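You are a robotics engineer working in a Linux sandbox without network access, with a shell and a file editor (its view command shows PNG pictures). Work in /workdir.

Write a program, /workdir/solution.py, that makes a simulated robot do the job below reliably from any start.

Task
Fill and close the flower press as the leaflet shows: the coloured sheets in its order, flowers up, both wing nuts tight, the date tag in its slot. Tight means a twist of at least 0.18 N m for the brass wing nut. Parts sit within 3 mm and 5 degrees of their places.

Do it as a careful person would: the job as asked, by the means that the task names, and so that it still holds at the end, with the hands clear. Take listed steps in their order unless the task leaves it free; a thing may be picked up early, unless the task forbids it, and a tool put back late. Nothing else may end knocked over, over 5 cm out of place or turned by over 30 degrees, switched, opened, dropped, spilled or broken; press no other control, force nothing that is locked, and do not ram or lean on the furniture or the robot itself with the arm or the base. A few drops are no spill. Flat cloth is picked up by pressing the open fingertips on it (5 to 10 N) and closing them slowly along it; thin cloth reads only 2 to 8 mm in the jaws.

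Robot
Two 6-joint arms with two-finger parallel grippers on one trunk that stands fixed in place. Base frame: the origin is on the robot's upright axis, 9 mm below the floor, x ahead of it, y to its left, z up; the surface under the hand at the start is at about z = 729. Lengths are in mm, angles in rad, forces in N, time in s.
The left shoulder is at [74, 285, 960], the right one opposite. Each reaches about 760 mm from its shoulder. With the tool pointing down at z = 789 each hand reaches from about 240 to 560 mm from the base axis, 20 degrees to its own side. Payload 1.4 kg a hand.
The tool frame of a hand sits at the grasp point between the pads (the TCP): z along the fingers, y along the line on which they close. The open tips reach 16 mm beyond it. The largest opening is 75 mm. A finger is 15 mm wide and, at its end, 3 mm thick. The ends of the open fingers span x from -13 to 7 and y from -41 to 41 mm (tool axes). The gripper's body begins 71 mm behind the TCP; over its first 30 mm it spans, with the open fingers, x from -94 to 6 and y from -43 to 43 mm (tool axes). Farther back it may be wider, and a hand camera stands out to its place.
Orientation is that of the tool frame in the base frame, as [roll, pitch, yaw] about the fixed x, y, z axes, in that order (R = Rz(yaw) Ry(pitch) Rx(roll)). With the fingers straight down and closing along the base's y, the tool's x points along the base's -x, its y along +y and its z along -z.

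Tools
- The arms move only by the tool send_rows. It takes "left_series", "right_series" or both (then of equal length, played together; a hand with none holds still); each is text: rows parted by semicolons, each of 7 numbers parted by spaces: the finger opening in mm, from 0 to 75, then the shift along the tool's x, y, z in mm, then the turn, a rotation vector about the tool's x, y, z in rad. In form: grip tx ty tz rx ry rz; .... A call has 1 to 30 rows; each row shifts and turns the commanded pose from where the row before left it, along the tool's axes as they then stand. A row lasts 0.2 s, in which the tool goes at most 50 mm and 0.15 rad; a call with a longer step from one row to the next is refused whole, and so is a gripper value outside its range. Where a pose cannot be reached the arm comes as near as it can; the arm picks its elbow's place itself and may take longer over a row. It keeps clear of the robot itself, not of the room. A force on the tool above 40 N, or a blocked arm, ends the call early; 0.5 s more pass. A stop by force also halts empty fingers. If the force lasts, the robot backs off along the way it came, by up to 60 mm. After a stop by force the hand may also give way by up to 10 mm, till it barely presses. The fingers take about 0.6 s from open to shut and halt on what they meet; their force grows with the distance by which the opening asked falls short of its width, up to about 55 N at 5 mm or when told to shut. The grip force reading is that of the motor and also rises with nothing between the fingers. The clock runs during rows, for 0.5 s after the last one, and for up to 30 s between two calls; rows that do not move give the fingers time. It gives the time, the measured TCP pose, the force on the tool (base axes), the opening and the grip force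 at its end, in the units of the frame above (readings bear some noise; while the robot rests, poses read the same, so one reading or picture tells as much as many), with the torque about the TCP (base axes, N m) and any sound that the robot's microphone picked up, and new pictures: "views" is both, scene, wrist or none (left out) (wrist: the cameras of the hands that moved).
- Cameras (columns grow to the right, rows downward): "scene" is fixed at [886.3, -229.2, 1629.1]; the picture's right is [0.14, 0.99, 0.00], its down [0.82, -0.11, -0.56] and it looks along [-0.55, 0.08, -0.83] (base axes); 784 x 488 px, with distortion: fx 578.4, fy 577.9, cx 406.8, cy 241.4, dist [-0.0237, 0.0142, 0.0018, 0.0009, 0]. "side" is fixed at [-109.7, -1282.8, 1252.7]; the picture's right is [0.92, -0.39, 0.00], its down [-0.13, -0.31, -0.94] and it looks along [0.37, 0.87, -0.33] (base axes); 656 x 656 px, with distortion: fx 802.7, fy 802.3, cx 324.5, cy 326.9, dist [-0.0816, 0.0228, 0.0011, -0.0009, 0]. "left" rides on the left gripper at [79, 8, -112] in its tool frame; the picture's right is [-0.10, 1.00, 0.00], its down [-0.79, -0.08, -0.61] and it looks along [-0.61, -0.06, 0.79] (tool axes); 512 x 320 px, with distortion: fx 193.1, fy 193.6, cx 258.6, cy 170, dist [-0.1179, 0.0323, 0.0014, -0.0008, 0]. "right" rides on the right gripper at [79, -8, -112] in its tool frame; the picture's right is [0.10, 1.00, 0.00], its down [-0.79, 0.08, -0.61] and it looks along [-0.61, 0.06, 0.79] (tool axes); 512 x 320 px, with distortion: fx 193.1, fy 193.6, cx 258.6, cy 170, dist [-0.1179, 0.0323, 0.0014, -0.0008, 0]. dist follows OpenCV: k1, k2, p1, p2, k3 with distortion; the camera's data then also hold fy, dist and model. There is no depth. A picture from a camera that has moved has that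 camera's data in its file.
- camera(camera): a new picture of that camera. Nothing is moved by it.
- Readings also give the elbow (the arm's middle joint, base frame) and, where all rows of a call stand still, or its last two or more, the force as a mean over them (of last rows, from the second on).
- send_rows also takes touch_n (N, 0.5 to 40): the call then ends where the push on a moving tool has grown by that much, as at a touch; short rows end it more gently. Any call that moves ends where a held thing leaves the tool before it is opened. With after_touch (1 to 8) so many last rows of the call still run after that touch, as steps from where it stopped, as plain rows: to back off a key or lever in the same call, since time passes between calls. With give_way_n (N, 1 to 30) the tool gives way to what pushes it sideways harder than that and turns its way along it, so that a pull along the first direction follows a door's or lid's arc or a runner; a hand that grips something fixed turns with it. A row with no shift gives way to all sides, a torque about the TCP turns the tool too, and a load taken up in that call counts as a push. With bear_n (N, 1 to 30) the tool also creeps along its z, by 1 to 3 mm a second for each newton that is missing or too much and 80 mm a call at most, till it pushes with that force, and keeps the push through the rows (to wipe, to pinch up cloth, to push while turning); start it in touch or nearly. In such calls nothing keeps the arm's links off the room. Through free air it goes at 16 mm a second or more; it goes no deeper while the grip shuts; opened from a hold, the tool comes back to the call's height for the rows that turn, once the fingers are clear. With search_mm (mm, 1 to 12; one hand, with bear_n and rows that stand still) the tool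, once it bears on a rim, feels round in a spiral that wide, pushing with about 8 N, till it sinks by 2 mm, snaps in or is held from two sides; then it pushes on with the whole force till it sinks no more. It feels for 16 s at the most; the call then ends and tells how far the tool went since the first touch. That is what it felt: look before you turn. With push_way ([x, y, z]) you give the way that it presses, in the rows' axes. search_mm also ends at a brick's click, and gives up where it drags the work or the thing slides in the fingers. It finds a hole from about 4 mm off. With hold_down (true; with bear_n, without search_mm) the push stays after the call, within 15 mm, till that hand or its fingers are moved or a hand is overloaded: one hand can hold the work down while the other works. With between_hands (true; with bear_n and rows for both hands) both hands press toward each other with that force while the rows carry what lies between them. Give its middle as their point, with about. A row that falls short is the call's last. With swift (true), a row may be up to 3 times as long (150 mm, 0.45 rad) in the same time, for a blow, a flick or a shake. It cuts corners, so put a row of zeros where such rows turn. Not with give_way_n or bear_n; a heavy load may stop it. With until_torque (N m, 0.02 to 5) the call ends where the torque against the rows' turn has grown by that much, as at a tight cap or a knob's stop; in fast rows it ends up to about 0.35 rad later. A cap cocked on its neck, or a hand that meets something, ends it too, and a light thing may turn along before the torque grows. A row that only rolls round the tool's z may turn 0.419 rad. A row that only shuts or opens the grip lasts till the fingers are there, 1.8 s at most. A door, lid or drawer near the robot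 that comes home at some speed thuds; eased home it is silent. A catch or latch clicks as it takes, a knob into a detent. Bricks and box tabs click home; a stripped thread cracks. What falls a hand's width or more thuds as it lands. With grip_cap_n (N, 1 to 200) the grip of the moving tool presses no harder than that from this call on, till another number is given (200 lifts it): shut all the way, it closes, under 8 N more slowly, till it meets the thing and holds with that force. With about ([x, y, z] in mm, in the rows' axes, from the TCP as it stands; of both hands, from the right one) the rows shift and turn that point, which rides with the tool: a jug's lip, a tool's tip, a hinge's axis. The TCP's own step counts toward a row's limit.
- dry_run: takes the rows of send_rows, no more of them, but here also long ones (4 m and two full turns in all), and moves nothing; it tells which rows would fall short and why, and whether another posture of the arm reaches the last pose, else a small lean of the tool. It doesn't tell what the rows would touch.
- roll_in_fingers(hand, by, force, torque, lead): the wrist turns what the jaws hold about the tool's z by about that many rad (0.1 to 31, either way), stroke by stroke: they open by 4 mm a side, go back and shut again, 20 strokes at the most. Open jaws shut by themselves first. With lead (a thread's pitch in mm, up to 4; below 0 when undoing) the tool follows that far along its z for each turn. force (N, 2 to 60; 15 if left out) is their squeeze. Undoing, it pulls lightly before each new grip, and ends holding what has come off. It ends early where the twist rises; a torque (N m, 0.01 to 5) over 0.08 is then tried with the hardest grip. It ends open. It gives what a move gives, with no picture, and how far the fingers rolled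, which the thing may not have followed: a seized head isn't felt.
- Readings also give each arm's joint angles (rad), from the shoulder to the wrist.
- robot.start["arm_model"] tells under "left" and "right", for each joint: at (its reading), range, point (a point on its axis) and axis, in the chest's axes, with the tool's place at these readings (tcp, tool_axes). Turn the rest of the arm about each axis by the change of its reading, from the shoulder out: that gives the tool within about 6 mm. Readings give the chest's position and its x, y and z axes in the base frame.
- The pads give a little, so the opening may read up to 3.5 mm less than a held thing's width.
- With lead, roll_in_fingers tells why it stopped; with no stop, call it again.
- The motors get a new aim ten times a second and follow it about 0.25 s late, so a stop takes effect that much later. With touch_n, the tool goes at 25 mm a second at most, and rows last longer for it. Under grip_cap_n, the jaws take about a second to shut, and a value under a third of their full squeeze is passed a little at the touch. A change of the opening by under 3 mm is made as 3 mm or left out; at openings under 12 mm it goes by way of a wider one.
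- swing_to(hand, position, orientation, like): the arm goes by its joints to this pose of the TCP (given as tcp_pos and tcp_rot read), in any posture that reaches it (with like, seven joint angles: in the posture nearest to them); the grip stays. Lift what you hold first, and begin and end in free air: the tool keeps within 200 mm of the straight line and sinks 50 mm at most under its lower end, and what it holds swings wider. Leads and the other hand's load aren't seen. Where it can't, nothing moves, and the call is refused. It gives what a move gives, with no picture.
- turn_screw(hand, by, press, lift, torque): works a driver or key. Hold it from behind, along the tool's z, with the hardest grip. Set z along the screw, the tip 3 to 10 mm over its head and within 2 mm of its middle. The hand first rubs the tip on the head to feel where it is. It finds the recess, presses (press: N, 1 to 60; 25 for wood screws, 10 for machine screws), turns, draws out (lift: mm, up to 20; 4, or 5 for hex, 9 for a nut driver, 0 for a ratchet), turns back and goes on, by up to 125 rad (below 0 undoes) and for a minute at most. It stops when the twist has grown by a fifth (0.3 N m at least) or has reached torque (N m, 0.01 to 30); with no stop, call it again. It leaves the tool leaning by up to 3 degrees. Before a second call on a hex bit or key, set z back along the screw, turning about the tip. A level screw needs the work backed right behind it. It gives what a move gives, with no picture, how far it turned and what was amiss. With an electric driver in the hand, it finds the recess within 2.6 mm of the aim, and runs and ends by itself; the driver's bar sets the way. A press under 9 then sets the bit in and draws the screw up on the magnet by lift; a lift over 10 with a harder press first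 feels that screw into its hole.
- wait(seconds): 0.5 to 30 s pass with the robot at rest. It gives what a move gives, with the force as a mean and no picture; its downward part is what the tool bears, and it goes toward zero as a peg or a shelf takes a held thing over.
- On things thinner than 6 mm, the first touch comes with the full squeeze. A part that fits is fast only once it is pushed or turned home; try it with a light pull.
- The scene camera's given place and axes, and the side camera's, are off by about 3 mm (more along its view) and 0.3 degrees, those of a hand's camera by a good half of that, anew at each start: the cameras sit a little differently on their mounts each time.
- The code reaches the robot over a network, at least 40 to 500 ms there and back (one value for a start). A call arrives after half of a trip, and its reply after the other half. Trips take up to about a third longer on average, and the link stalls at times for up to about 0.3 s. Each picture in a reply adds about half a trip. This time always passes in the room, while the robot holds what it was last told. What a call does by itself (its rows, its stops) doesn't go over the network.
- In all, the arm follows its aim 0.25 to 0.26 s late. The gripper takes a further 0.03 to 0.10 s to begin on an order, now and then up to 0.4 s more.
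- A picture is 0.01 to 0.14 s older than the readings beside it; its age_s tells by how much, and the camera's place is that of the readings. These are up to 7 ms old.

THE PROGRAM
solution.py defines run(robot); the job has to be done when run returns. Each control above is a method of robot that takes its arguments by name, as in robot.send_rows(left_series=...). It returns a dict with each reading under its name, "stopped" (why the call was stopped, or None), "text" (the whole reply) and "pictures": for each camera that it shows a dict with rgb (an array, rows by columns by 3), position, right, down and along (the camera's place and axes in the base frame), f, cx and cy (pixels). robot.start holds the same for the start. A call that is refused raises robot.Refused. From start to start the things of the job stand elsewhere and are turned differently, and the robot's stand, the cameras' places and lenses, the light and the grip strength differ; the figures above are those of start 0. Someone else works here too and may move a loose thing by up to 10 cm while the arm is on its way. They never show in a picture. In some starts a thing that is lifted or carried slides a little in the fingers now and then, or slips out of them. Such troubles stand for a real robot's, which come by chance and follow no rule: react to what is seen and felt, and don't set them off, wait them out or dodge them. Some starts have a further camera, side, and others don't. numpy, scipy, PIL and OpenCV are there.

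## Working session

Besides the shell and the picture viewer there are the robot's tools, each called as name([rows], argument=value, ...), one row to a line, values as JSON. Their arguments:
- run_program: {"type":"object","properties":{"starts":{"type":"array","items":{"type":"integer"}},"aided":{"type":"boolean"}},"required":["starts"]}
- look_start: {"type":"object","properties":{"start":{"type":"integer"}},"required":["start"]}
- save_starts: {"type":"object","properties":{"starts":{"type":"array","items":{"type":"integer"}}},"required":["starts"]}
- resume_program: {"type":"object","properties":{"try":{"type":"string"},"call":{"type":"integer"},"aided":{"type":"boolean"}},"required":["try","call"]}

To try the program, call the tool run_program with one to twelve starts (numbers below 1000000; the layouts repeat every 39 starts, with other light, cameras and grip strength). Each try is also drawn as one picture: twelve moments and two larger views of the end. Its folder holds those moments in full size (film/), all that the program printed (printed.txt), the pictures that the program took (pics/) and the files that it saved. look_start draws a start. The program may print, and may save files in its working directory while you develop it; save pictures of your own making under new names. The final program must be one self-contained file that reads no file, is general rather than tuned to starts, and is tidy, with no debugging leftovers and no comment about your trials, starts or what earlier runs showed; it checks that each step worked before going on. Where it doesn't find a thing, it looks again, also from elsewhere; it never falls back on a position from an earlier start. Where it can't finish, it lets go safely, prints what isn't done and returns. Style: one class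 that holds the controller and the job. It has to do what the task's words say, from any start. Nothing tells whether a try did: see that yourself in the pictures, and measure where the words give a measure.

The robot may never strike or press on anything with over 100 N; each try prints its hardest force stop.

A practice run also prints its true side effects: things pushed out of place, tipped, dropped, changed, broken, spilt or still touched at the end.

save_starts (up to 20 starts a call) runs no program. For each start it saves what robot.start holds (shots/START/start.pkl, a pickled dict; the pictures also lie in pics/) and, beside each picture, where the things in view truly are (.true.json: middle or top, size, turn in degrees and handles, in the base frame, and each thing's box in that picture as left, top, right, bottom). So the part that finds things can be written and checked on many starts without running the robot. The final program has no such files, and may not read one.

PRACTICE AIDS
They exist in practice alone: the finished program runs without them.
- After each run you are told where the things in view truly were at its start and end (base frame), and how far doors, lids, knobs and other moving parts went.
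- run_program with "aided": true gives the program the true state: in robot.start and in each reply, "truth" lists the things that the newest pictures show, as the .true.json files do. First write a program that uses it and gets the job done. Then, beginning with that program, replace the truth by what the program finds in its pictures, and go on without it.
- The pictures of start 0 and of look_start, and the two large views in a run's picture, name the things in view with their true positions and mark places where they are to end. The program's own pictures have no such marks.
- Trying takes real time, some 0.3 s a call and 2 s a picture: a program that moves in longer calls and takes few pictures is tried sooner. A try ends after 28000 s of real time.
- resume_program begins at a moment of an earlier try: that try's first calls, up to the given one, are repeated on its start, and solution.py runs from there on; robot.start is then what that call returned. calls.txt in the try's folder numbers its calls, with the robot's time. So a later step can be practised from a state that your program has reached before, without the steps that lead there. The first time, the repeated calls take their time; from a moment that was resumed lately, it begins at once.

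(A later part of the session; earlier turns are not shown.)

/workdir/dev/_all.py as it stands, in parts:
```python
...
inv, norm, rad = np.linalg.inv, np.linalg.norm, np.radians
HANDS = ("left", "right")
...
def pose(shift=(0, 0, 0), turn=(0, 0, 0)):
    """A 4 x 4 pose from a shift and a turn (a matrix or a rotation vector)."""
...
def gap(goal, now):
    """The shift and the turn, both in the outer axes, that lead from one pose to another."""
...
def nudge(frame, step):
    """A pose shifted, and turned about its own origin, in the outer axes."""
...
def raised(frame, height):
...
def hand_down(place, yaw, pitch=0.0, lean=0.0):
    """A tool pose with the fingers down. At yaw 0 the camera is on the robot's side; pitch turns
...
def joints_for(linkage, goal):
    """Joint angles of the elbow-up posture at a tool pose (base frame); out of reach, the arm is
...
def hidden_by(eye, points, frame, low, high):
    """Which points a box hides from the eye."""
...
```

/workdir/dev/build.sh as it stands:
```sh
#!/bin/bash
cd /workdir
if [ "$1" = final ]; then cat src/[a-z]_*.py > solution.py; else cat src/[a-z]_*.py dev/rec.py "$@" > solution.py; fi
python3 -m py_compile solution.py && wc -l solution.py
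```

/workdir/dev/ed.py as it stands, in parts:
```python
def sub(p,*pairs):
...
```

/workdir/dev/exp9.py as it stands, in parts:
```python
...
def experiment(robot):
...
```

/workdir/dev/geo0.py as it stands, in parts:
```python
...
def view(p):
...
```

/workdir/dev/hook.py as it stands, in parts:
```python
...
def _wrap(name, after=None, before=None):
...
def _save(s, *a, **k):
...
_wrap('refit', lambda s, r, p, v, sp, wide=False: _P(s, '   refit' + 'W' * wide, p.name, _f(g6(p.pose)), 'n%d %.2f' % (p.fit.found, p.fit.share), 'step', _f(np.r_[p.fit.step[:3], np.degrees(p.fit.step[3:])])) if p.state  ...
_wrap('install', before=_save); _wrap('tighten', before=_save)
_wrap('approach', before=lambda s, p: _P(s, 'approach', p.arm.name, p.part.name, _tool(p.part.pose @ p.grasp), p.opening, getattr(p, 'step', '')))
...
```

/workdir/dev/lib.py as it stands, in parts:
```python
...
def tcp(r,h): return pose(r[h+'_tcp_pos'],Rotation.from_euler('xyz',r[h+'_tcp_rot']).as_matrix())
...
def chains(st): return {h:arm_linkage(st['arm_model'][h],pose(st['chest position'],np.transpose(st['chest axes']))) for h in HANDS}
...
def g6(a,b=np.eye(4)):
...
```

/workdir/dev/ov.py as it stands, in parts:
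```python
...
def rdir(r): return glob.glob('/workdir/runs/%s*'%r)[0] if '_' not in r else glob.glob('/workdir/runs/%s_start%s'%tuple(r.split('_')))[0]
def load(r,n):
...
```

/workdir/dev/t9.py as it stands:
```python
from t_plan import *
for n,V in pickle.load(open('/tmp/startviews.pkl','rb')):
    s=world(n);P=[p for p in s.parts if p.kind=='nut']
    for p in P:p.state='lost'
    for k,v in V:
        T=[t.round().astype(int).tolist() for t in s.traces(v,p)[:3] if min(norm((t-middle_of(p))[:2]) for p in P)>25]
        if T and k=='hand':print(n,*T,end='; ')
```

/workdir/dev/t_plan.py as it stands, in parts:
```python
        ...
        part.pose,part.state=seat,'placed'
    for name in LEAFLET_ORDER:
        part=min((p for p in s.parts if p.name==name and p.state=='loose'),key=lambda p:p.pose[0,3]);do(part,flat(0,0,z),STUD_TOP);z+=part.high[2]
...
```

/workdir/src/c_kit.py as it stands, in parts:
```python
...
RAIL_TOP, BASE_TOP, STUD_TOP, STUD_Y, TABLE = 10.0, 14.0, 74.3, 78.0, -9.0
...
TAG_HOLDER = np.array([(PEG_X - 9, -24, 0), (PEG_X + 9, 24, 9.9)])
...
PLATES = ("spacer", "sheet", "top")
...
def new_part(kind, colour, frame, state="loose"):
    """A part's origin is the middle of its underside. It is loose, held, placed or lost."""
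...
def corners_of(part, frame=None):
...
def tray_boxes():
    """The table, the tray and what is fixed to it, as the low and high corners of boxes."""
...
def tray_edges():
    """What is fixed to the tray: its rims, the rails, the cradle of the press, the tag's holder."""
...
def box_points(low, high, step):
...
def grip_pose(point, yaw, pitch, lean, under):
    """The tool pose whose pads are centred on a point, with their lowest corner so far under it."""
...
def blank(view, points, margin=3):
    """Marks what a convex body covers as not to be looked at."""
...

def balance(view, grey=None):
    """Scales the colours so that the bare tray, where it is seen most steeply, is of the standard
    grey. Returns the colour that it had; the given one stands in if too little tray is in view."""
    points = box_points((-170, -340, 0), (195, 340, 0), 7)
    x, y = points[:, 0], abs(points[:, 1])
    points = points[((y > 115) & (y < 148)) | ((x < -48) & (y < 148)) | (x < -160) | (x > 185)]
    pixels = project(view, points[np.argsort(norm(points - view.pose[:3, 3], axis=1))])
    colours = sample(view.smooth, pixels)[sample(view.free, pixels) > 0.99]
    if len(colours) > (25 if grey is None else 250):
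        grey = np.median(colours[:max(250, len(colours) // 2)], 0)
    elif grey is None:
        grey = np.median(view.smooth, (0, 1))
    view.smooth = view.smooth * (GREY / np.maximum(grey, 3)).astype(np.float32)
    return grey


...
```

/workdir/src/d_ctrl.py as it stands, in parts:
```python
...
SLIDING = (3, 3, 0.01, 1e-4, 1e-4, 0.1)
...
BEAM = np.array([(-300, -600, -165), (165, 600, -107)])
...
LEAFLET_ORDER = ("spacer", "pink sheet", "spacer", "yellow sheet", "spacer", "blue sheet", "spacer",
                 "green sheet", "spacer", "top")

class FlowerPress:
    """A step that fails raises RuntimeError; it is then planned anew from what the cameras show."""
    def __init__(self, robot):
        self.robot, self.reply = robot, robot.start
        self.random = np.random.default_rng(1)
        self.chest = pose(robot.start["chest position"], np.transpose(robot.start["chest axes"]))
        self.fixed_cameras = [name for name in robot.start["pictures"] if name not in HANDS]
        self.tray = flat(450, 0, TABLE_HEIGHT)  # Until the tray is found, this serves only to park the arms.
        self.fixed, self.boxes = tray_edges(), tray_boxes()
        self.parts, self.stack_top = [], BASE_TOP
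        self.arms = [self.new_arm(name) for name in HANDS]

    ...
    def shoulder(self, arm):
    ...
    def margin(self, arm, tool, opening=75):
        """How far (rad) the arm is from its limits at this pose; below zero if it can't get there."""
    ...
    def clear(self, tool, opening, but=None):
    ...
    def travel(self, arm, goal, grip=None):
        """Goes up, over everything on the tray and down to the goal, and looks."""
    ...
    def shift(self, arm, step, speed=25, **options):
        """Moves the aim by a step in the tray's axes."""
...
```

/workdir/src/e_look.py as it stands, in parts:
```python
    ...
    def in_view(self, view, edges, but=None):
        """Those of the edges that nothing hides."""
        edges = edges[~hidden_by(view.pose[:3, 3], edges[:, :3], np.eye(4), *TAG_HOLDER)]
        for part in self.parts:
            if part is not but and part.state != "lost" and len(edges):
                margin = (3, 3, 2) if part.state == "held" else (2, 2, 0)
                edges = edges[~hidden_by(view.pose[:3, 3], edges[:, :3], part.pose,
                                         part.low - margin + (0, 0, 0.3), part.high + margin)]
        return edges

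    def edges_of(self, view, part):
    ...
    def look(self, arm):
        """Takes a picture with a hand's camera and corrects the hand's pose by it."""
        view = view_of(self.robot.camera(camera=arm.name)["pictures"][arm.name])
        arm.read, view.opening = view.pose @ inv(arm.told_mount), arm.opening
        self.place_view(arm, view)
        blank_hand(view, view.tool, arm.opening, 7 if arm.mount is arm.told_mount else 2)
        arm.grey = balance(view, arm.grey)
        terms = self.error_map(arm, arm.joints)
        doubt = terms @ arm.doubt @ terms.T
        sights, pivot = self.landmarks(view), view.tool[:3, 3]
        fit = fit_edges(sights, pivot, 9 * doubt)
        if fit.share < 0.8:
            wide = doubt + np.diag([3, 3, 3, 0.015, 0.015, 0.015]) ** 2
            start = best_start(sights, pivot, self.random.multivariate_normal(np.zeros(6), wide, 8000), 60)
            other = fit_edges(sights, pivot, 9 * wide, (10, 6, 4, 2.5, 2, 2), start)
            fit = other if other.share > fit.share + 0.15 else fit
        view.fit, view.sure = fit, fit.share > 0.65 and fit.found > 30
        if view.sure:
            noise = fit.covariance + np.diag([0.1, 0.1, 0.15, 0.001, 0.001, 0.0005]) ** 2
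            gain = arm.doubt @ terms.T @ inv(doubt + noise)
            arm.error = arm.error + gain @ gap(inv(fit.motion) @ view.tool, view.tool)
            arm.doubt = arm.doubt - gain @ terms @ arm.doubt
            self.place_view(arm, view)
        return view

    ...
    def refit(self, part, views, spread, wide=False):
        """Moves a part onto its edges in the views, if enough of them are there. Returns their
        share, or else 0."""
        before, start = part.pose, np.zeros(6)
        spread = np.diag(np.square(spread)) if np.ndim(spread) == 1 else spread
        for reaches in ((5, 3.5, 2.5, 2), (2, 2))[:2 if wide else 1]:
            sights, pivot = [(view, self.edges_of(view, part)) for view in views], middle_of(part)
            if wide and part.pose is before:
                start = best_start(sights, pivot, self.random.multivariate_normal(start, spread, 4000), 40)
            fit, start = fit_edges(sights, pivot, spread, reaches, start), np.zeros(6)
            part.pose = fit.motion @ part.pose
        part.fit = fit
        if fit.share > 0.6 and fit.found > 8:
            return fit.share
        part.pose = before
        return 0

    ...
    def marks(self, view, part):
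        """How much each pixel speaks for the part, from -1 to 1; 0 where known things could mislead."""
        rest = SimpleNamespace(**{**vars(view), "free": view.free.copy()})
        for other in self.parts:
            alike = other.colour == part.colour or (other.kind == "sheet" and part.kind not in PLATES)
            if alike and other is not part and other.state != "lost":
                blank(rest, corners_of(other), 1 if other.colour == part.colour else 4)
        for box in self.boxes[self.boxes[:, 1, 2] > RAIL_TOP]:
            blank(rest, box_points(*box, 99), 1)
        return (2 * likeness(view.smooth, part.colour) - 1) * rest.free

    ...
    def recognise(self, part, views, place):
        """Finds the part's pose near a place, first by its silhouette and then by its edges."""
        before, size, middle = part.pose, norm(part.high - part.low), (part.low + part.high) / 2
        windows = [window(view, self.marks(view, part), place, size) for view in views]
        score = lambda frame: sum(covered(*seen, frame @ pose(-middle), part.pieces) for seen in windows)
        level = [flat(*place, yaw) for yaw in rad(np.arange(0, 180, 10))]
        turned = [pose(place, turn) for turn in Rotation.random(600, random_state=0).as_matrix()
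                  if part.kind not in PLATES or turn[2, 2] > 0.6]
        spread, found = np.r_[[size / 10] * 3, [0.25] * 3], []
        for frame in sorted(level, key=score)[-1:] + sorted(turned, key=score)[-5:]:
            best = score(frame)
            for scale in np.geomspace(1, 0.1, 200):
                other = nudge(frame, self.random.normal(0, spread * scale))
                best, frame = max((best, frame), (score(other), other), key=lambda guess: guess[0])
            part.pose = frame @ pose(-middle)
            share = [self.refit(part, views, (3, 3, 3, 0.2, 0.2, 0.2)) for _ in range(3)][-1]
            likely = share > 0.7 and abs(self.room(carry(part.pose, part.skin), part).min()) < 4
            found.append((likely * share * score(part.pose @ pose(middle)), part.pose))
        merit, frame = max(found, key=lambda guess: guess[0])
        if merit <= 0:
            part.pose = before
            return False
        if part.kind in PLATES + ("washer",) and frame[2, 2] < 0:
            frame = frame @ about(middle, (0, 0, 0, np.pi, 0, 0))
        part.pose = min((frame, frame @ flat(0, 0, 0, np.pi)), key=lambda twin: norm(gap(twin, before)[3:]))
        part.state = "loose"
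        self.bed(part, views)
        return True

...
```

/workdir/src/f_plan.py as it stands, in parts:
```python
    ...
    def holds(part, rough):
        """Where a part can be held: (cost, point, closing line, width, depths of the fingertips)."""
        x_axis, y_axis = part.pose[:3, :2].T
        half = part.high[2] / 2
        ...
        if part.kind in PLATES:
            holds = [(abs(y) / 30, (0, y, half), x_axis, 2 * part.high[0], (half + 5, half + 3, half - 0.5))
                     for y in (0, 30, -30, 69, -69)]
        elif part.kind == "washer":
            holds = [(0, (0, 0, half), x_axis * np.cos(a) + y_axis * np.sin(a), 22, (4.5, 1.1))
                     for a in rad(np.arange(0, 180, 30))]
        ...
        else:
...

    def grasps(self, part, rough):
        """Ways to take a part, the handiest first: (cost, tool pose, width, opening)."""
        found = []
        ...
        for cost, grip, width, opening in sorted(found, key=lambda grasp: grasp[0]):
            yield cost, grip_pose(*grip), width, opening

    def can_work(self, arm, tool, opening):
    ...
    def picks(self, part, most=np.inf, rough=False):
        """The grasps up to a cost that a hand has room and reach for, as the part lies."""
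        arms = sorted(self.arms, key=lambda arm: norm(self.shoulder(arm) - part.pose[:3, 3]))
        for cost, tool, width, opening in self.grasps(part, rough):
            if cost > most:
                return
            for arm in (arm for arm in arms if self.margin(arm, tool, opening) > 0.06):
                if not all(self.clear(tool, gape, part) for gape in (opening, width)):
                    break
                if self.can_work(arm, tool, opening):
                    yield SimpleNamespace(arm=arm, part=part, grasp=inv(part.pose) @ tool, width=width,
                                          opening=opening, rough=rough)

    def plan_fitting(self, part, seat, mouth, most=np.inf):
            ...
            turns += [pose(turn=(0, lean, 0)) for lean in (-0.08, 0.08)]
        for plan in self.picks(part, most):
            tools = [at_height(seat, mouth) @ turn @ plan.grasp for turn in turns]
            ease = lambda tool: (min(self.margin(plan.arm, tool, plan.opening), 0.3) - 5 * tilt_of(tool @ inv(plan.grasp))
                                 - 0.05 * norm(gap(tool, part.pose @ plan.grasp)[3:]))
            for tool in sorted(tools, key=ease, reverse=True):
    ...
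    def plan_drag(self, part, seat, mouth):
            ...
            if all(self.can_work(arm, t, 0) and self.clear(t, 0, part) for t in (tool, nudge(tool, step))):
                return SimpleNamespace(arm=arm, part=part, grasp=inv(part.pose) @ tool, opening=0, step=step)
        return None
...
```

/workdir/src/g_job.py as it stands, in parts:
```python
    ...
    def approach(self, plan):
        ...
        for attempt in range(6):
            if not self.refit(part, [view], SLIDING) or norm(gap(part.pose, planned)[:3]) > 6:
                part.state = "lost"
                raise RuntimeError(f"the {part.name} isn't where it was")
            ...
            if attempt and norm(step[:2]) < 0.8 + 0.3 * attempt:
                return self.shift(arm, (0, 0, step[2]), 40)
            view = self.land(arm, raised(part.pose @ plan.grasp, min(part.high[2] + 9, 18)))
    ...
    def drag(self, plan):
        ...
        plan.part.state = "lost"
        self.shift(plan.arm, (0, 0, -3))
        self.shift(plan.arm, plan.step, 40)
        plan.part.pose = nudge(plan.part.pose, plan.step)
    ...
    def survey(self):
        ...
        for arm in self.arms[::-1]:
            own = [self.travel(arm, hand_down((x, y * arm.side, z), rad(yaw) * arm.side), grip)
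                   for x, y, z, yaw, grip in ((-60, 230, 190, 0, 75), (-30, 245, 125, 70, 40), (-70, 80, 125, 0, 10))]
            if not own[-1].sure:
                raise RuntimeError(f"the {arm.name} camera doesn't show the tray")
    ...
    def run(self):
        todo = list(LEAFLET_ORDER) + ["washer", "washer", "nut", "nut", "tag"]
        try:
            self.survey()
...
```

View /workdir/v/m.png

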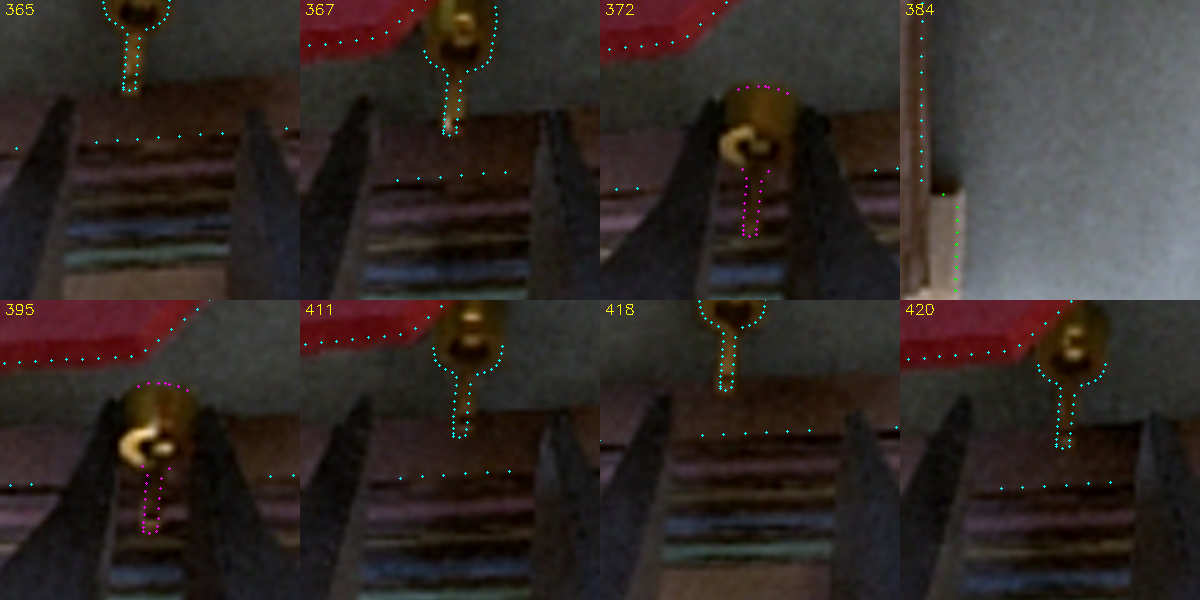

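```bash
cd /workdir/dev && cat notes.py; python3 notes.py 016_44 | cut -c1-400; cat ../runs/016_start44/dbg.txt | cut -c1-150; echo; grep -v "look" ../runs/016_start45/dbg.txt | sed -n 14,60p | cut -c1-150
```

```text
from lib import *
import re
log=pickle.load(open(glob.glob('../runs/'+sys.argv[1]+'*/log.pkl')[0],'rb'))
for i,(n,kw,r) in enumerate(log):
    t=r if isinstance(r,str) else r.get('text','')
    for l in t.split('\n'):
        if not re.match(r'(t:|left_|right_|chest|taken|.* joints allow)',l): print(i,n,l[:300])
3 t8  look r [-51.2 -230.0 190.0 -1.1 0.5 0.6] n556 0.99 inn [10.0 -1.2 -1.6] o75.0 F [-0.1 -0.4 2.4] tz-0.01
5 t14  look r [-34.7 -248.8 124.9 -70.1 0.1 0.4] n429 1.00 inn [-4.0 -3.1 -0.6] o40.0 F [1.2 0.5 1.4] tz-0.02
7 t19  look r [-68.6 -80.9 126.1 0.2 0.4 0.1] n592 0.98 inn [-0.5 -0.9 0.7] o9.9 F [-0.6 0.9 0.7] tz-0.04

14 t37 find nut
14 t37   traces [116.2 277.7 13.1] [-63.0 176.5 16.5] [26.8 180.4 13.1] [-167.0 73.8 4.6]
18 t52   traces
18 t52   traces [194.6 -16.0 26.7] [195.5 45.0 26.7] [111.7 80.8 18.2] [115.9 286.8 11.4]
18 t52 recognise False nut [0.0 0.0 0.0 0.0 0.0 0.0] tilt 0
22 t67   traces [-190.9 69.6 -5.6] [132.7 -24.1 13.1] [55.3 -12.1 16.5] [114.9 -186.2 6.3]
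22 t67   traces [54.1 -31.0 11.4] [-115.1 28.7 11.4] [-34.6 -67.4 4.6]
26 t81   traces [113.5 -17.0 18.2] [129.3 -43.9 8.0]
26 t81   traces [128.4 -30.0 4.6] [110.3 -29.4 18.2]
26 t81   traces
26 t81   traces [-178.0 83.3 4.6] [-151.3 176.3 18.2] [-63.5 278.8 13.1] [-63.2 177.2 16.5]
30 t92   traces [-198.5 166.7 -5.6] [-175.6 80.5 4.6] [114.4 286.6 6.3] [27.7 287.6 8.0]
30 t92   traces [-178.0 79.5 4.6] [108.5 -23.1 18.2] [134.2 -42.8 9.7]
30 t92    refit nut [-175.6 78.8 -0.1 -0.0 0.0 45.2] n75 0.70 step [-0.3 -0.1 0.0 -0.0 -0.0 1.6]
30 t92 recognise True nut [-175.6 78.8 -0.1 -0.0 0.0 45.2] tilt 0
30 t92 find nut
30 t92   traces [116.2 277.7 13.1] [-63.0 176.5 16.5] [26.8 180.4 13.1]
34 t106   traces
34 t106   traces [113.2 73.0 18.2] [84.5 92.2 16.5] [195.0 37.4 26.7] [195.6 22.8 26.7]
38 t119   traces [-2.2 172.1 14.8] [120.7 -42.4 8.0] [-9.1 69.9 74.3] [-3.1 160.4 14.8]
38 t119   traces [34.7 -61.6 9.7] [112.0 -15.7 18.2] [170.8 103.9 25.0] [144.1 104.6 23.3]
38 t119 recognise False nut [0.0 0.0 0.0 0.0 0.0 0.0] tilt 0
42 t134   traces [111.5 -24.4 18.2] [97.4 -290.8 6.3] [54.7 -11.8 16.5] [-109.1 28.2 9.7]
42 t134   traces [-117.1 28.4 11.4] [-108.8 27.4 9.7] [54.5 -34.8 11.4] [-34.7 -47.2 6.3]
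46 t148   traces [115.3 -17.5 16.5] [117.6 203.2 16.5] [117.5 224.9 16.5] [133.0 -31.9 11.4]
46 t148   traces [113.7 -20.3 18.2] [110.4 47.9 18.2] [-117.9 69.2 9.7]
50 t162   traces [130.4 -43.0 6.3] [132.8 20.9 14.8]
50 t162   traces [113.5 -16.6 18.2] [55.1 59.9 16.5] [116.8 -187.3 4.6]
54 t177   traces [-200.5 166.4 -5.6] [128.1 -41.8 8.0] [-92.8 209.4 16.5] [195.4 28.4 26.7]
54 t177   traces [116.9 283.2 13.1] [-32.4 -55.6 18.2] [27.6 181.6 16.5] [133.3 14.1 11.4]
54 t177   traces
54 t177   traces [-151.3 176.3 18.2] [-63.5 278.8 13.1] [-179.8 85.1 19.9] [-63.2 177.2 16.5]
58 t190   traces [132.3 74.5 11.4] [108.7 -9.9 18.2] [134.1 -29.7 9.7] [134.1 61.6 9.7]
58 t190   traces [111.3 -30.2 18.2] [30.4 -24.2 18.2] [109.7 0.5 18.2] [111.1 -15.2 18.2]
64 t210   traces [55.6 83.3 16.5]
64 t210   traces [-209.0 23.2 -5.6] [110.0 -65.8 18.2] [122.2 -46.8 14.8]
69 t227   traces [-199.7 166.8 -5.6] [-63.7 286.9 8.0] [27.2 285.9 8.0] [116.6 281.6 9.7]
69 t227   traces [110.6 -29.6 18.2] [133.2 -27.2 11.4] [110.2 47.7 18.2] [133.9 -42.6 9.7]
73 t240   traces
73 t240   traces [-205.9 164.9 -5.6] [108.9 49.2 18.2] [107.4 10.7 18.2] [132.7 -36.6 9.7]
73 t240 recognise False nut [0.0 0.0 0.0 0.0 0.0 0.0] tilt 0
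73 t240   traces [130.3 -16.8 4.6] [-114.3 27.3 11.4] [54.7 62.8 16.5] [-178.0 76.8 19.9]
78 t259   traces [3.1 -72.3 33.5] [31.1 -57.3 18.2]
78 t259   traces [116.2 277.0 9.7] [84.3 161.8 18.2] [29.1 160.0 18.2] [55.7 151.7 16.5]
83 t274   traces [193.8 -29.5 26.7] [179.2 -48.6 26.7]
83 t274   traces [6.4 73.9 74.3] [-2.2 176.3 14.8] [-33.1 154.0 16.5] [-4.4 262.6 18.2]
87 t288   traces [132.3 62.0 9.7] [112.5 44.2 18.2] [109.4 69.6 18.2] [-37.2 162.9 18.2]Traceback (most recent call last):
  File "/workdir/dev/notes.py", line 3, in <module>
    log=pickle.load(open(glob.glob('../runs/'+sys.argv[1]+'*/log.pkl')[0],'rb'))
                         ~~~~~~~~~~~~~~~~~~~~~~~~~~~~~~~~~~~~~~~~~~~~~^^^
IndexError: list index out of range
```

```bash
cd /workdir/runs/016_start46 && awk '/===== yellow/{f=1} f' dbg.txt | head -62 | cut -c1-150
```

```text
96 t180 ===== yellow sheet
96 t180 approach right yellow sheet [-122.9 -245.8 21.0 90.0 0.0 -0.0] 66.0 
99 t191  look r [-123.8 -247.0 47.8 89.8 0.2 -0.0] n331 0.98 inn [0.1 0.1 -0.4] o65.5 F [0.1 -0.1 2.0] tz-0.04
99 t191    refit yellow sheet [-122.9 -245.0 10.0 -0.0 0.0 -0.0] n107 1.00 step [-0.0 -0.0 0.0 -0.0 0.0 -0.0]
101 t194  look r [-122.4 -245.3 30.8 89.9 0.2 0.2] n302 0.97 inn [-0.2 -0.2 -0.1] o65.5 F [-0.1 0.6 2.3] tz-0.04
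101 t194    refit yellow sheet [-122.9 -244.9 10.0 -0.0 0.0 -0.0] n109 1.00 step [-0.0 0.1 0.0 -0.0 0.0 -0.0]
101 t194   shift [0.0 0.0 -9.8]
103 t198   grip 0 51.9 6.7 tz-0.05
104 t198  look r [-121.1 -245.4 21.0 89.9 0.2 0.3] n182 0.95 inn [-0.2 -0.3 -0.2] o51.9 F [-0.2 -0.4 1.6] tz-0.05
104 t198   shift [0.0 0.0 20.0]
106 t200  look r [-122.8 -245.3 37.8 90.1 0.2 0.3] n200 0.96 inn [-0.1 0.6 -0.5] o51.9 F [-0.5 0.2 -2.0] tz0.00
106 t200    refit yellow sheet [-122.7 -244.8 27.0 -0.0 -0.2 0.0] n86 1.00 step [0.0 -0.0 0.1 -0.0 0.1 -0.1]
106 t200    refitW yellow sheet [-122.7 -244.8 27.2 -0.1 0.4 0.0] n86 1.00 step [0.0 0.0 -0.0 0.0 0.2 -0.0]
106 t200 insert [-0.0 -0.9 85.3 90.0 0.0 -0.0]
107 t205 !! insert the right arm didn't finish a move (stopped in row 20 (right hand): the held thing left the tool; the commanded pose is now the mea
109 t210  look r [-124.8 -246.6 47.1 89.4 -0.1 0.1] n244 0.96 inn [-0.1 -0.1 -0.2] o0.0 F [-1.0 0.9 2.0] tz-0.03
111 t213  look r [-122.1 -246.1 33.0 90.1 0.4 0.1] n221 0.95 inn [0.1 0.2 -0.0] o0.0 F [0.1 1.4 2.4] tz-0.05
111 t213   shift [0.0 0.0 -11.6]
112 t214   pre-open [-122.3 -245.5 21.8 90.3 0.4 0.0] F [-0.7 -0.4 2.0] T [-0.04  0.04 -0.05]
113 t215   grip 10.0 10.1 0.1 tz0.01
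113 t215   shift [0.0 0.0 20.0]
114 t217 find yellow sheet
117 t226  look r [-126.5 -250.8 95.3 -119.9 -0.6 -0.1] n256 1.00 inn [-0.3 0.4 0.2] o75.0 F [-0.1 -0.2 1.7] tz-0.01
120 t234  look r [-118.3 -235.3 93.7 59.8 -0.1 -0.3] n312 0.96 inn [-0.0 0.8 0.3] o75.0 F [-0.2 -0.6 1.7] tz-0.04
120 t234   traces
120 t234   traces
122 t238   traces [51.8 4.8 4.6]
124 t244  look r [52.8 -7.5 95.3 -90.0 0.5 -0.2] n255 0.68 inn [0.8 -0.3 1.0] o75.0 F [-2.8 -0.3 1.9] tz-0.04
127 t252  look r [50.9 15.0 93.9 89.7 0.3 0.9] n235 0.67 inn [0.1 0.2 0.3] o75.0 F [-0.3 0.3 1.2] tz-0.05
127 t252   traces [47.9 22.3 4.6] [-108.7 55.5 16.5]
127 t252   traces [46.9 -19.5 4.6] [-108.0 -56.4 16.5]
127 t252 recognise True yellow sheet [48.1 0.0 19.7 0.3 11.3 0.1] tilt 11
127 t252 approach left yellow sheet [51.5 69.6 37.7 -89.8 24.0 11.3] 60.0 
130 t269  look l [57.6 70.7 69.0 -89.6 23.5 10.4] n252 0.88 inn [0.2 -0.3 0.9] o59.6 F [3.3 -0.8 0.1] tz0.04
130 t269    refit yellow sheet [48.1 0.1 19.7 0.4 11.3 -0.1] n59 0.95 step [-0.0 0.1 -0.0 -0.0 0.0 -0.2]
132 t271  look l [53.9 68.9 51.0 -90.1 23.9 11.1] n245 0.92 inn [0.3 -0.3 0.4] o59.6 F [-0.6 -0.6 1.8] tz0.05
132 t271    refit yellow sheet [48.1 -0.7 19.7 0.4 11.3 -0.2] n56 0.96 step [0.0 -0.8 -0.0 -0.0 0.0 -0.1]
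134 t273  look l [53.6 68.8 49.1 -90.1 24.2 11.1] n244 0.93 inn [0.3 0.2 -0.1] o59.6 F [0.1 0.6 1.4] tz0.05
134 t273    refit yellow sheet [48.1 -0.8 19.7 0.4 11.3 -0.2] n56 0.96 step [0.0 -0.1 -0.0 -0.0 0.0 -0.0]
136 t276  look l [52.3 68.4 48.3 -90.2 24.0 11.4] n244 0.94 inn [-0.1 -0.1 -0.0] o59.6 F [0.0 0.1 1.8] tz0.05
136 t276    refit yellow sheet [48.2 -0.9 19.7 0.4 11.3 -0.2] n56 0.96 step [0.0 -0.1 -0.0 -0.0 0.0 -0.0]
136 t276   shift [0.0 0.0 -10.6]
138 t282   grip 0 0.0 0.1 tz0.02
138 t282   pre-open [53.9 65.9 38.7 -90.8 24.8 11.1] F [-4.8 3.3 0.7] T [-0.05 -0.02  0.02]
139 t284   grip 60.0 60.3 0.1 tz0.03
139 t284   shift [0.0 0.0 20.0]
140 t285 find yellow sheet
143 t295  look r [51.6 -11.8 95.0 -90.0 0.2 -0.1] n249 0.66 inn [1.5 0.4 0.2] o75.0 F [-0.1 0.1 1.8] tz-0.06
146 t303  look r [48.5 5.7 93.6 90.2 0.2 0.2] n245 0.67 inn [0.8 -0.2 0.1] o75.0 F [-1.4 -0.1 0.8] tz-0.03
146 t303   traces [48.3 21.2 4.6] [-108.2 56.0 16.5]
146 t303   traces [47.0 -22.0 4.6] [-107.9 -56.4 16.5] [-159.2 -75.0 19.9]
146 t303 recognise True yellow sheet [48.1 0.6 19.5 0.0 11.3 0.2] tilt 11
146 t303 find yellow sheet
149 t322  look r [48.5 -7.6 93.7 -89.9 -0.1 -0.1] n251 0.65 inn [1.7 -0.0 0.3] o75.0 F [-0.9 -0.5 1.7] tz-0.06
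152 t330  look r [46.1 10.0 92.3 89.7 0.1 -0.0] n243 0.67 inn [0.5 -0.0 -0.3] o75.0 F [0.9 0.9 1.2] tz-0.02
152 t330   traces [48.3 22.7 4.6] [-108.2 55.7 16.5]
152 t330   traces [47.1 -22.3 4.6] [-107.8 -56.5 16.5] [-160.4 -74.7 18.2]
152 t330 recognise True yellow sheet [48.2 0.6 19.7 0.1 11.9 0.2] tilt 12
152 t330 find yellow sheet
155 t348  look r [48.4 -8.6 95.4 -90.0 -0.2 -0.4] n246 0.64 inn [0.9 0.7 0.6] o75.0 F [-0.8 -0.8 0.8] tz-0.02
158 t356  look r [48.1 11.6 93.9 89.9 0.3 0.3] n242 0.67 inn [0.3 0.3 0.1] o75.0 F [-0.6 0.5 1.0] tz-0.02
158 t356   traces [47.7 22.1 4.6] [-108.1 55.4 16.5]
```

```bash
cd /workdir/dev && sed -i "s#glob.glob('../runs/'+sys.argv\[1\]+'\*/log.pkl')\[0\]#glob.glob('../runs/'+sys.argv[1].replace('_','_start')+'*/log.pkl')[0]#" notes.py; python3 notes.py 016_44 | cut -c1-500; grep -E "^(69|7[0-3]) .*look" ../runs/016_start45/dbg.txt | cut -c1-100;  OMP_NUM_THREADS=1 python3 ov.py 016_45 71 73 28 30
```

```text
9 send_rows left hand out of reach, approached as far as the arm can: row 14 (row 14: joint 4 at its end (1 is at the shoulder); short by 12.0 mm and 0.0 rad)
69 t227  look l [-120.2 45.5 65.4 -90.2 -0.0 0.1] n186 0.95 inn [-0.1 -0.1 -0.1] o75.1 F [-0.8 0.4 1
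71 t233  look l [-188.4 167.2 37.8 0.1 0.0 -0.0] n132 0.62 inn [-0.7 0.3 -0.8] o75.1 F [-0.5 -0.4 2.
73 t240  look l [-140.4 128.4 39.2 -90.0 -0.0 -0.0] n232 0.98 inn [-0.3 0.3 -0.2] o75.1 F [0.1 0.1 1
```

View /workdir/v/m.png

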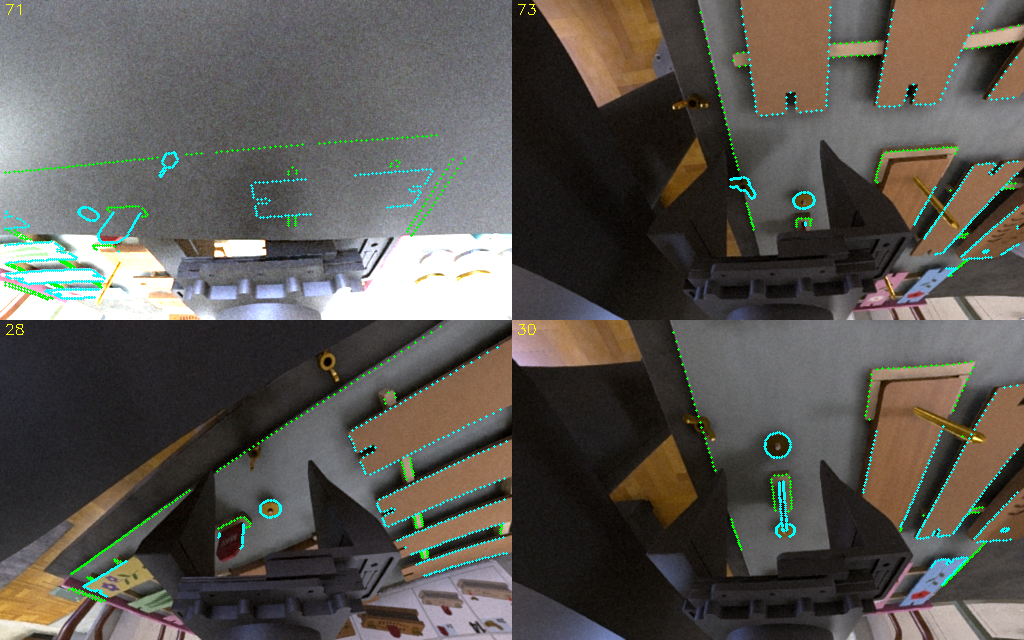

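```bash
cd /workdir/dev && cat > t11.py <<'EOF'
from lib import *
from ov import rdir
log=pickle.load(open(rdir(sys.argv[1])+'/log.pkl','rb'));N=int(sys.argv[2])
st=log[0][2];L=chains(st);aim={h:tcp(st,h) for h in HANDS}
for i,(n,kw,r) in enumerate(log[:N+1]):
    for h in HANDS:
        if h+'_series' in kw:
            for k,row in enumerate(kw[h+'_series'].split(';')):
                v=np.array(row.split(),float);aim[h]=aim[h]@pose(v[1:4],v[4:])
                if i==N: print(k+1,aim[h][:3,3].round(),joints_for(L[h],aim[h]))
            if i>=N-1: print('end',i,g6(tcp(r,h),aim[h]))
            if r['stopped'] or 'out of reach' in r['text']: aim[h]=tcp(r,h)
print(L['left'].limits.T)
EOF
python3 t11.py 016_44 9
```

```text
end 8 [ 0.11 -0.88  2.58 -0.41 -0.57 -0.51]
1 [ 241.  238. 1236.] [ 0.33 -0.45  1.2   1.48  1.57  0.  ]
2 [ 269.  224. 1224.] [ 0.34 -0.33  1.16  1.48  1.57  0.03]
3 [ 297.  210. 1209.] [ 0.35 -0.21  1.12  1.48  1.57  0.06]
4 [ 324.  195. 1191.] [ 0.36 -0.08  1.08  1.49  1.57  0.1 ]
5 [ 348.  181. 1168.] [0.37 0.04 1.04 1.49 1.57 0.13]
6 [ 371.  166. 1142.] [0.38 0.16 1.   1.49 1.57 0.16]
7 [ 391.  153. 1113.] [0.4  0.28 0.95 1.49 1.57 0.19]
8 [ 409.  139. 1081.] [0.41 0.4  0.91 1.49 1.57 0.22]
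9 [ 423.  127. 1046.] [0.42 0.53 0.87 1.49 1.57 0.25]
10 [ 433.  116. 1008.] [0.43 0.65 0.83 1.5  1.57 0.29]
11 [440. 107. 969.] [0.44 0.77 0.79 1.5  1.57 0.32]
12 [443.  99. 928.] [0.45 0.89 0.75 1.5  1.57 0.35]
13 [443.  99. 928.] [0.45 0.89 0.75 1.5  1.57 0.35]
14 [456.  89. 933.] [0.45 1.08 0.36 1.69 1.57 0.36]
15 [468.  80. 938.] [0.46 1.15 0.24 1.75 1.57 0.38]
16 [468.  80. 938.] [0.46 1.15 0.24 1.75 1.57 0.38]
17 [470.  85. 937.] [0.45 1.15 0.24 1.75 1.57 0.35]
18 [470.  85. 934.] [0.45 1.15 0.24 1.75 1.57 0.35]
19 [470.  85. 931.] [0.45 1.16 0.24 1.74 1.57 0.35]
20 [470.  85. 928.] [0.45 1.16 0.24 1.74 1.57 0.35]
21 [470.  85. 928.] [0.45 1.16 0.24 1.74 1.57 0.35]
22 [470.  85. 928.] [0.45 1.16 0.24 1.74 1.57 0.35]
end 9 [-21.14  10.12   2.36  -0.07  -1.08  -0.24]
[[-2.58 -1.54  0.03 -1.54  0.03 -2.06]
 [ 3.02  2.06  3.05  1.54  3.11  2.06]]
```

```bash
cd /workdir/dev && cat > /tmp/e.py <<'EOF'
from ed import *
sub('src/c_kit.py',('''def balance(view, grey=None):
    """Scales the colours so that the bare tray, where it is seen most steeply, is of the standard
    grey. Returns the colour that it had; the given one stands in if too little tray is in view."""
    points = box_points((-170, -340, 0), (195, 340, 0), 7)
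    x, y = points[:, 0], abs(points[:, 1])
    points = points[((y > 115) & (y < 148)) | ((x < -48) & (y < 148)) | (x < -160) | (x > 185)]
''','''def bare_tray():
    points = box_points((-170, -340, 0), (195, 340, 0), 7)
    x, y = points[:, 0], abs(points[:, 1])
    return points[((y > 115) & (y < 148)) | ((x < -48) & (y < 148)) | (x < -160) | (x > 185)]


def balance(view, points=bare_tray(), grey=None):
    """Scales the colours so that the bare tray, where it is seen most steeply, is of the standard
    grey. Returns the colour that it had; the given one stands in if too little tray is in view."""
'''))
sub('src/e_look.py',
("""        edges = edges[~hidden_by(view.pose[:3, 3], edges[:, :3], np.eye(4), *TAG_HOLDER)]
""","""        for frame, box in ((np.eye(4), TAG_HOLDER), (inv(self.tray) @ self.chest, BEAM + [[-6], [6]])):
            edges = edges[~hidden_by(view.pose[:3, 3], edges[:, :3], frame, *box)]
"""),
("balance(view, arm.grey)","balance(view, self.in_view(view, bare_tray()), arm.grey)"),
("        if fit.share > 0.6 and fit.found > 8:","        if fit.share > (0.42 if part.colour == \"brass\" else 0.6) and fit.found > 8:"),
("likely = share > 0.7 and","likely = share > 0.6 and"),
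("""            alike = other.colour == part.colour or (other.kind == "sheet" and part.kind not in PLATES)
            if alike and other is not part and other.state != "lost":
                blank(rest, corners_of(other), 1 if other.colour == part.colour else 4)
""","""            if other is part or other.state == "lost":
                continue
            if other.colour == part.colour:
                blank(rest, corners_of(other), 1)
            elif other.kind == "sheet" and part.kind not in PLATES:
                blank(rest, corners_of(other))
            elif other.kind in PLATES:
                for axis, side in product((0, 1), (1, -1)):
                    blank(rest, corners_of(other)[side * other.pieces[0][:, axis] > 0])
"""))
sub('src/f_plan.py',
("(half + 5, half + 3, half - 0.5))","(half + 5, half + 3, half))"),
("22, (4.5, 1.1))","22, (4.5, half))"),
("""            for arm in (arm for arm in arms if self.margin(arm, tool, opening) > 0.06):
                if not all(self.clear(tool, gape, part) for gape in (opening, width)):
                    break
                if self.can_work(arm, tool, opening):
                    yield SimpleNamespace(arm=arm, part=part, grasp=inv(part.pose) @ tool, width=width,
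                                          opening=opening, rough=rough)
""","""            for arm in (arm for arm in arms if self.margin(arm, tool, opening) > 0.06):
                if not all(self.clear(raised(tool, 2 * flush), gape, part) for gape in (opening, width)):
                    break
                if self.can_work(arm, tool, opening):
                    yield SimpleNamespace(arm=arm, part=part, grasp=inv(part.pose) @ tool, width=width,
                                          opening=opening, rough=rough, press=2 * flush * (part.high[2] < 5))
"""),
("for cost, tool, width, opening in self.grasps(part, rough):","for cost, tool, width, opening, flush in self.grasps(part, rough):"),
('''"""Ways to take a part, the handiest first: (cost, tool pose, width, opening)."""''',
'''"""Ways to take a part, the handiest first: cost, tool pose, width, opening, and whether the
        fingertips are flush with its underside, so that they may stand on what it lies on."""'''),
("yield cost, grip_pose(*grip), width, opening","yield cost, grip_pose(*grip), width, opening, grip[-1] == part.high[2] / 2"),
("""        for plan in self.picks(part, most):
            tools""","""        for plan in self.picks(part, most):
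            if part.kind == "nut" and plan.width < 20:
                continue
            tools"""),
("opening=0, step=step)","opening=0, press=3, step=step)"))
sub('src/g_job.py',
("""            if not self.refit(part, [view], SLIDING) or norm(gap(part.pose, planned)[:3]) > 6:
""","""            hidden = len(self.edges_of(view, part)) < 20
            if not (hidden or self.refit(part, [view], SLIDING)) or norm(gap(part.pose, planned)[:3]) > 6:
"""),
("return self.shift(arm, (0, 0, step[2]), 40)","return self.shift(arm, (0, 0, step[2] - plan.press), 40)"),
("        self.shift(plan.arm, (0, 0, -3))\n",""),
("""            own = [self.travel(arm, hand_down((x, y * arm.side, z), rad(yaw) * arm.side), grip)
                   for x, y, z, yaw, grip in ((-60, 230, 190, 0, 75), (-30, 245, 125, 70, 40), (-70, 80, 125, 0, 10))]
""","""            own = []
            for x, y, z, yaw, grip in ((-60, 230, 190, 0, 75), (-30, 245, 125, 70, 40), (-70, 80, 125, 0, 10)):
                tools = [hand_down((x, y * arm.side, z), rad(yaw) * arm.side)]
                tools += [nudge(tools[0], k * (self.shoulder(arm) - tools[0][:3, 3])[:2]) for k in (0.1, 0.2, 0.3, -0.2)]
                own.append(self.travel(arm, max(tools, key=lambda tool: self.can_work(arm, tool, 75)), grip))
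"""),
("""        todo = list(LEAFLET_ORDER) + ["washer", "washer", "nut", "nut", "tag"]
""",""),("todo","self.todo"))
sub('src/d_ctrl.py',('''"green sheet", "spacer", "top")''','''"green sheet", "spacer", "top", "washer", "washer", "nut", "nut", "tag")'''),
("self.parts, self.stack_top = [], BASE_TOP","self.parts, self.stack_top, self.todo = [], BASE_TOP, list(LEAFLET_ORDER)"))
sub('dev/t_plan.py',("in LEAFLET_ORDER:","in LEAFLET_ORDER[:10]:"))
sub('dev/hook.py',("_wrap('install', before=_save);","_wrap('advance', before=lambda s, p, *a: _save(s, p.name));"))
open('/workdir/dev/hook.py','a').write('''
def _resume(robot, blob, n0):
    import base64, zlib
    s = FlowerPress.__new__(FlowerPress); vars(s).update(pickle.loads(zlib.decompress(base64.b64decode(blob))))
    s.robot, s.reply, s.fixed, s.boxes, s.n0 = robot, robot.start, tray_edges(), tray_boxes(), 0
    for p in s.parts: vars(p).update({**vars(p), **vars(new_part(p.kind, p.colour, p.pose, p.state))})
    if not hasattr(s, 'todo'): s.todo = list(LEAFLET_ORDER[sum(p.state == 'placed' for p in s.parts) - 1:])
    FlowerPress.survey = lambda s: None
    return s
''')
open('/workdir/dev/res.sh','w').write('''#!/bin/bash
# res.sh RUN N [extra.py]: build a solution that goes on from state N of RUN
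cd /workdir; python3 - "$1" "$2" > /tmp/res.py <<'PY'
import sys,glob,base64,zlib
d=glob.glob('/workdir/runs/'+sys.argv[1].replace('_','_start')+'*')[0]
print("def experiment(robot):\\n    s = _resume(robot, %r, %s)\\n    globals().get('trial', FlowerPress.run)(s)"%(base64.b64encode(zlib.compress(open(d+'/s%04d.pkl'%int(sys.argv[2]),'rb').read())).decode(),sys.argv[2]))
PY
dev/build.sh dev/hook.py /tmp/res.py $3
''')
EOF
PYTHONPATH=. python3 /tmp/e.py; chmod +x res.sh; OMP_NUM_THREADS=1 python3 t9.py; ./res.sh 016_39 363; sed -n '360,366p' ../runs/016_start39/calls.txt | cut -c1-100
```

```text
6 [-182, 50, 3]; 9 [-124, 165, 18]; 10 [-87, -286, 8]; 15 [-34, -63, 17]; 20 [-124, 162, 18]; 21 [32, 63, 18]; 24 [-93, -181, 15] [-67, -186, 10]; 30 [-94, -279, 15]; 32 [-86, -287, 10]; 1604 solution.py
360 583.6 s send_rows
361 584.5 s send_rows
362 586.1 s send_rows
363 586.2 s camera
364 592.0 s send_rows
365 592.1 s camera
366 594.3 s send_rows
```

resume_program(try="016_start39", call=363)

```text
start 39: the program ran to its end; ended at 1776 s after 529 calls; force stops 0; side effects: none; picture: runs/017_start39/film.png
truly, at the start (base frame, mm): corrugated spacer middle [305.0, 81.0, 738.0], turned -94.0 degrees; daisy blotter sheet middle [447.0, -422.0, 737.0], turned -94.0 degrees; corrugated spacer middle [395.0, 74.0, 738.0], turned -94.0 degrees; violet blotter sheet middle [268.0, -408.0, 737.0], turned -94.0 degrees; corrugated spacer middle [485.0, 67.0, 738.0], turned -94.0 degrees; poppy blotter sheet middle [537.0, -428.0, 737.0], turned -94.0 degrees; corrugated spacer middle [574.0, 60.0, 738.0], turned -94.0 degrees; fern blotter sheet middle [357.0, -415.0, 737.0], turned -94.0 degrees; corrugated spacer middle [494.0, -179.0,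 738.0], turned -94.0 degrees; flower press top middle [575.0, -186.0, 742.0], turned -94.0 degrees; brass washer middle [300.0, -109.0, 736.0], turned -94.0 degrees; brass washer middle [292.0, -219.0, 736.0], turned -94.0 degrees; date tag middle [296.0, -164.0, 751.0], turned -94.0 degrees; brass wing nut middle [338.0, -287.0, 733.0], turned -44.0 degrees; brass wing nut middle [350.0, -165.0, 733.0], turned -20.0 degrees; badge press ram middle [388.0, 375.0, 850.0], slid to -0.0 (shut 0.0, open 52.0)
truly, at the end (base frame, mm): corrugated spacer middle [409.0, -173.0, 742.0], turned -95.0 degrees; daisy blotter sheet middle [409.0, -173.0, 745.0], turned -95.0 degrees; corrugated spacer middle [409.0, -172.0, 748.0], turned -95.0 degrees; violet blotter sheet middle [410.0, -173.0, 751.0], turned -95.0 degrees; corrugated spacer middle [409.0, -173.0, 754.0], turned -95.0 degrees; poppy blotter sheet middle [409.0, -173.0, 757.0], turned -95.0 degrees; fern blotter sheet middle [409.0, -173.0, 763.0], turned -95.0 degrees; corrugated spacer middle [410.0, -172.0, 760.0], turned -94.0 degrees; flower press top middle [410.0, -172.0, 774.0], turned -95.0 degrees; brass washer middle [416.0, -96.0, 781.0], turned -93.0 degrees; brass washer middle [404.0, -250.0, 781.0], turned -91.0 degrees; date tag middle [390.0, -422.0, 728.0], turned -97.0 degrees; brass wing nut middle [403.0, -251.0, 790.0], turned -73.0 degrees; brass wing nut middle [415.0, -95.0, 790.0], turned -37.0 degrees; badge press lever middle [373.0, 376.0, 1064.0], turned to -0.0 degrees (shut 0.0, open 70.0)
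truly, parts that move: badge press ram slides from 0 (shut) to 52 (open) mm: -0 at the start, -0 to -0 on the way, -0 at the end; badge press lever turns from 0 (shut) to 70 (open) degrees: -0 at the start, -0 to -0 on the way, -0 at the end
  STOP 98 stopped in row 5 (right hand): the torque grew by the amount asked; the commanded pose is now the measured one
  STOP 225 stopped in row 7 (right hand): the torque grew by the amount asked; the commanded pose is now the measured one
Trying again: the tag doesn't go in.
Trying again: the tag doesn't lie in the fingers as it should.
Trying again: no hand can take the tag as it lies.
Trying again: no hand can take the tag as it lies.
Trying again: the right arm didn't finish a move (out of reach).
Trying again: no hand can take the tag as it lies.
Stopped: the tag can't be put in its place. Not done: tag.
calls 529 real 1732 s, of it robot 1677 s
```

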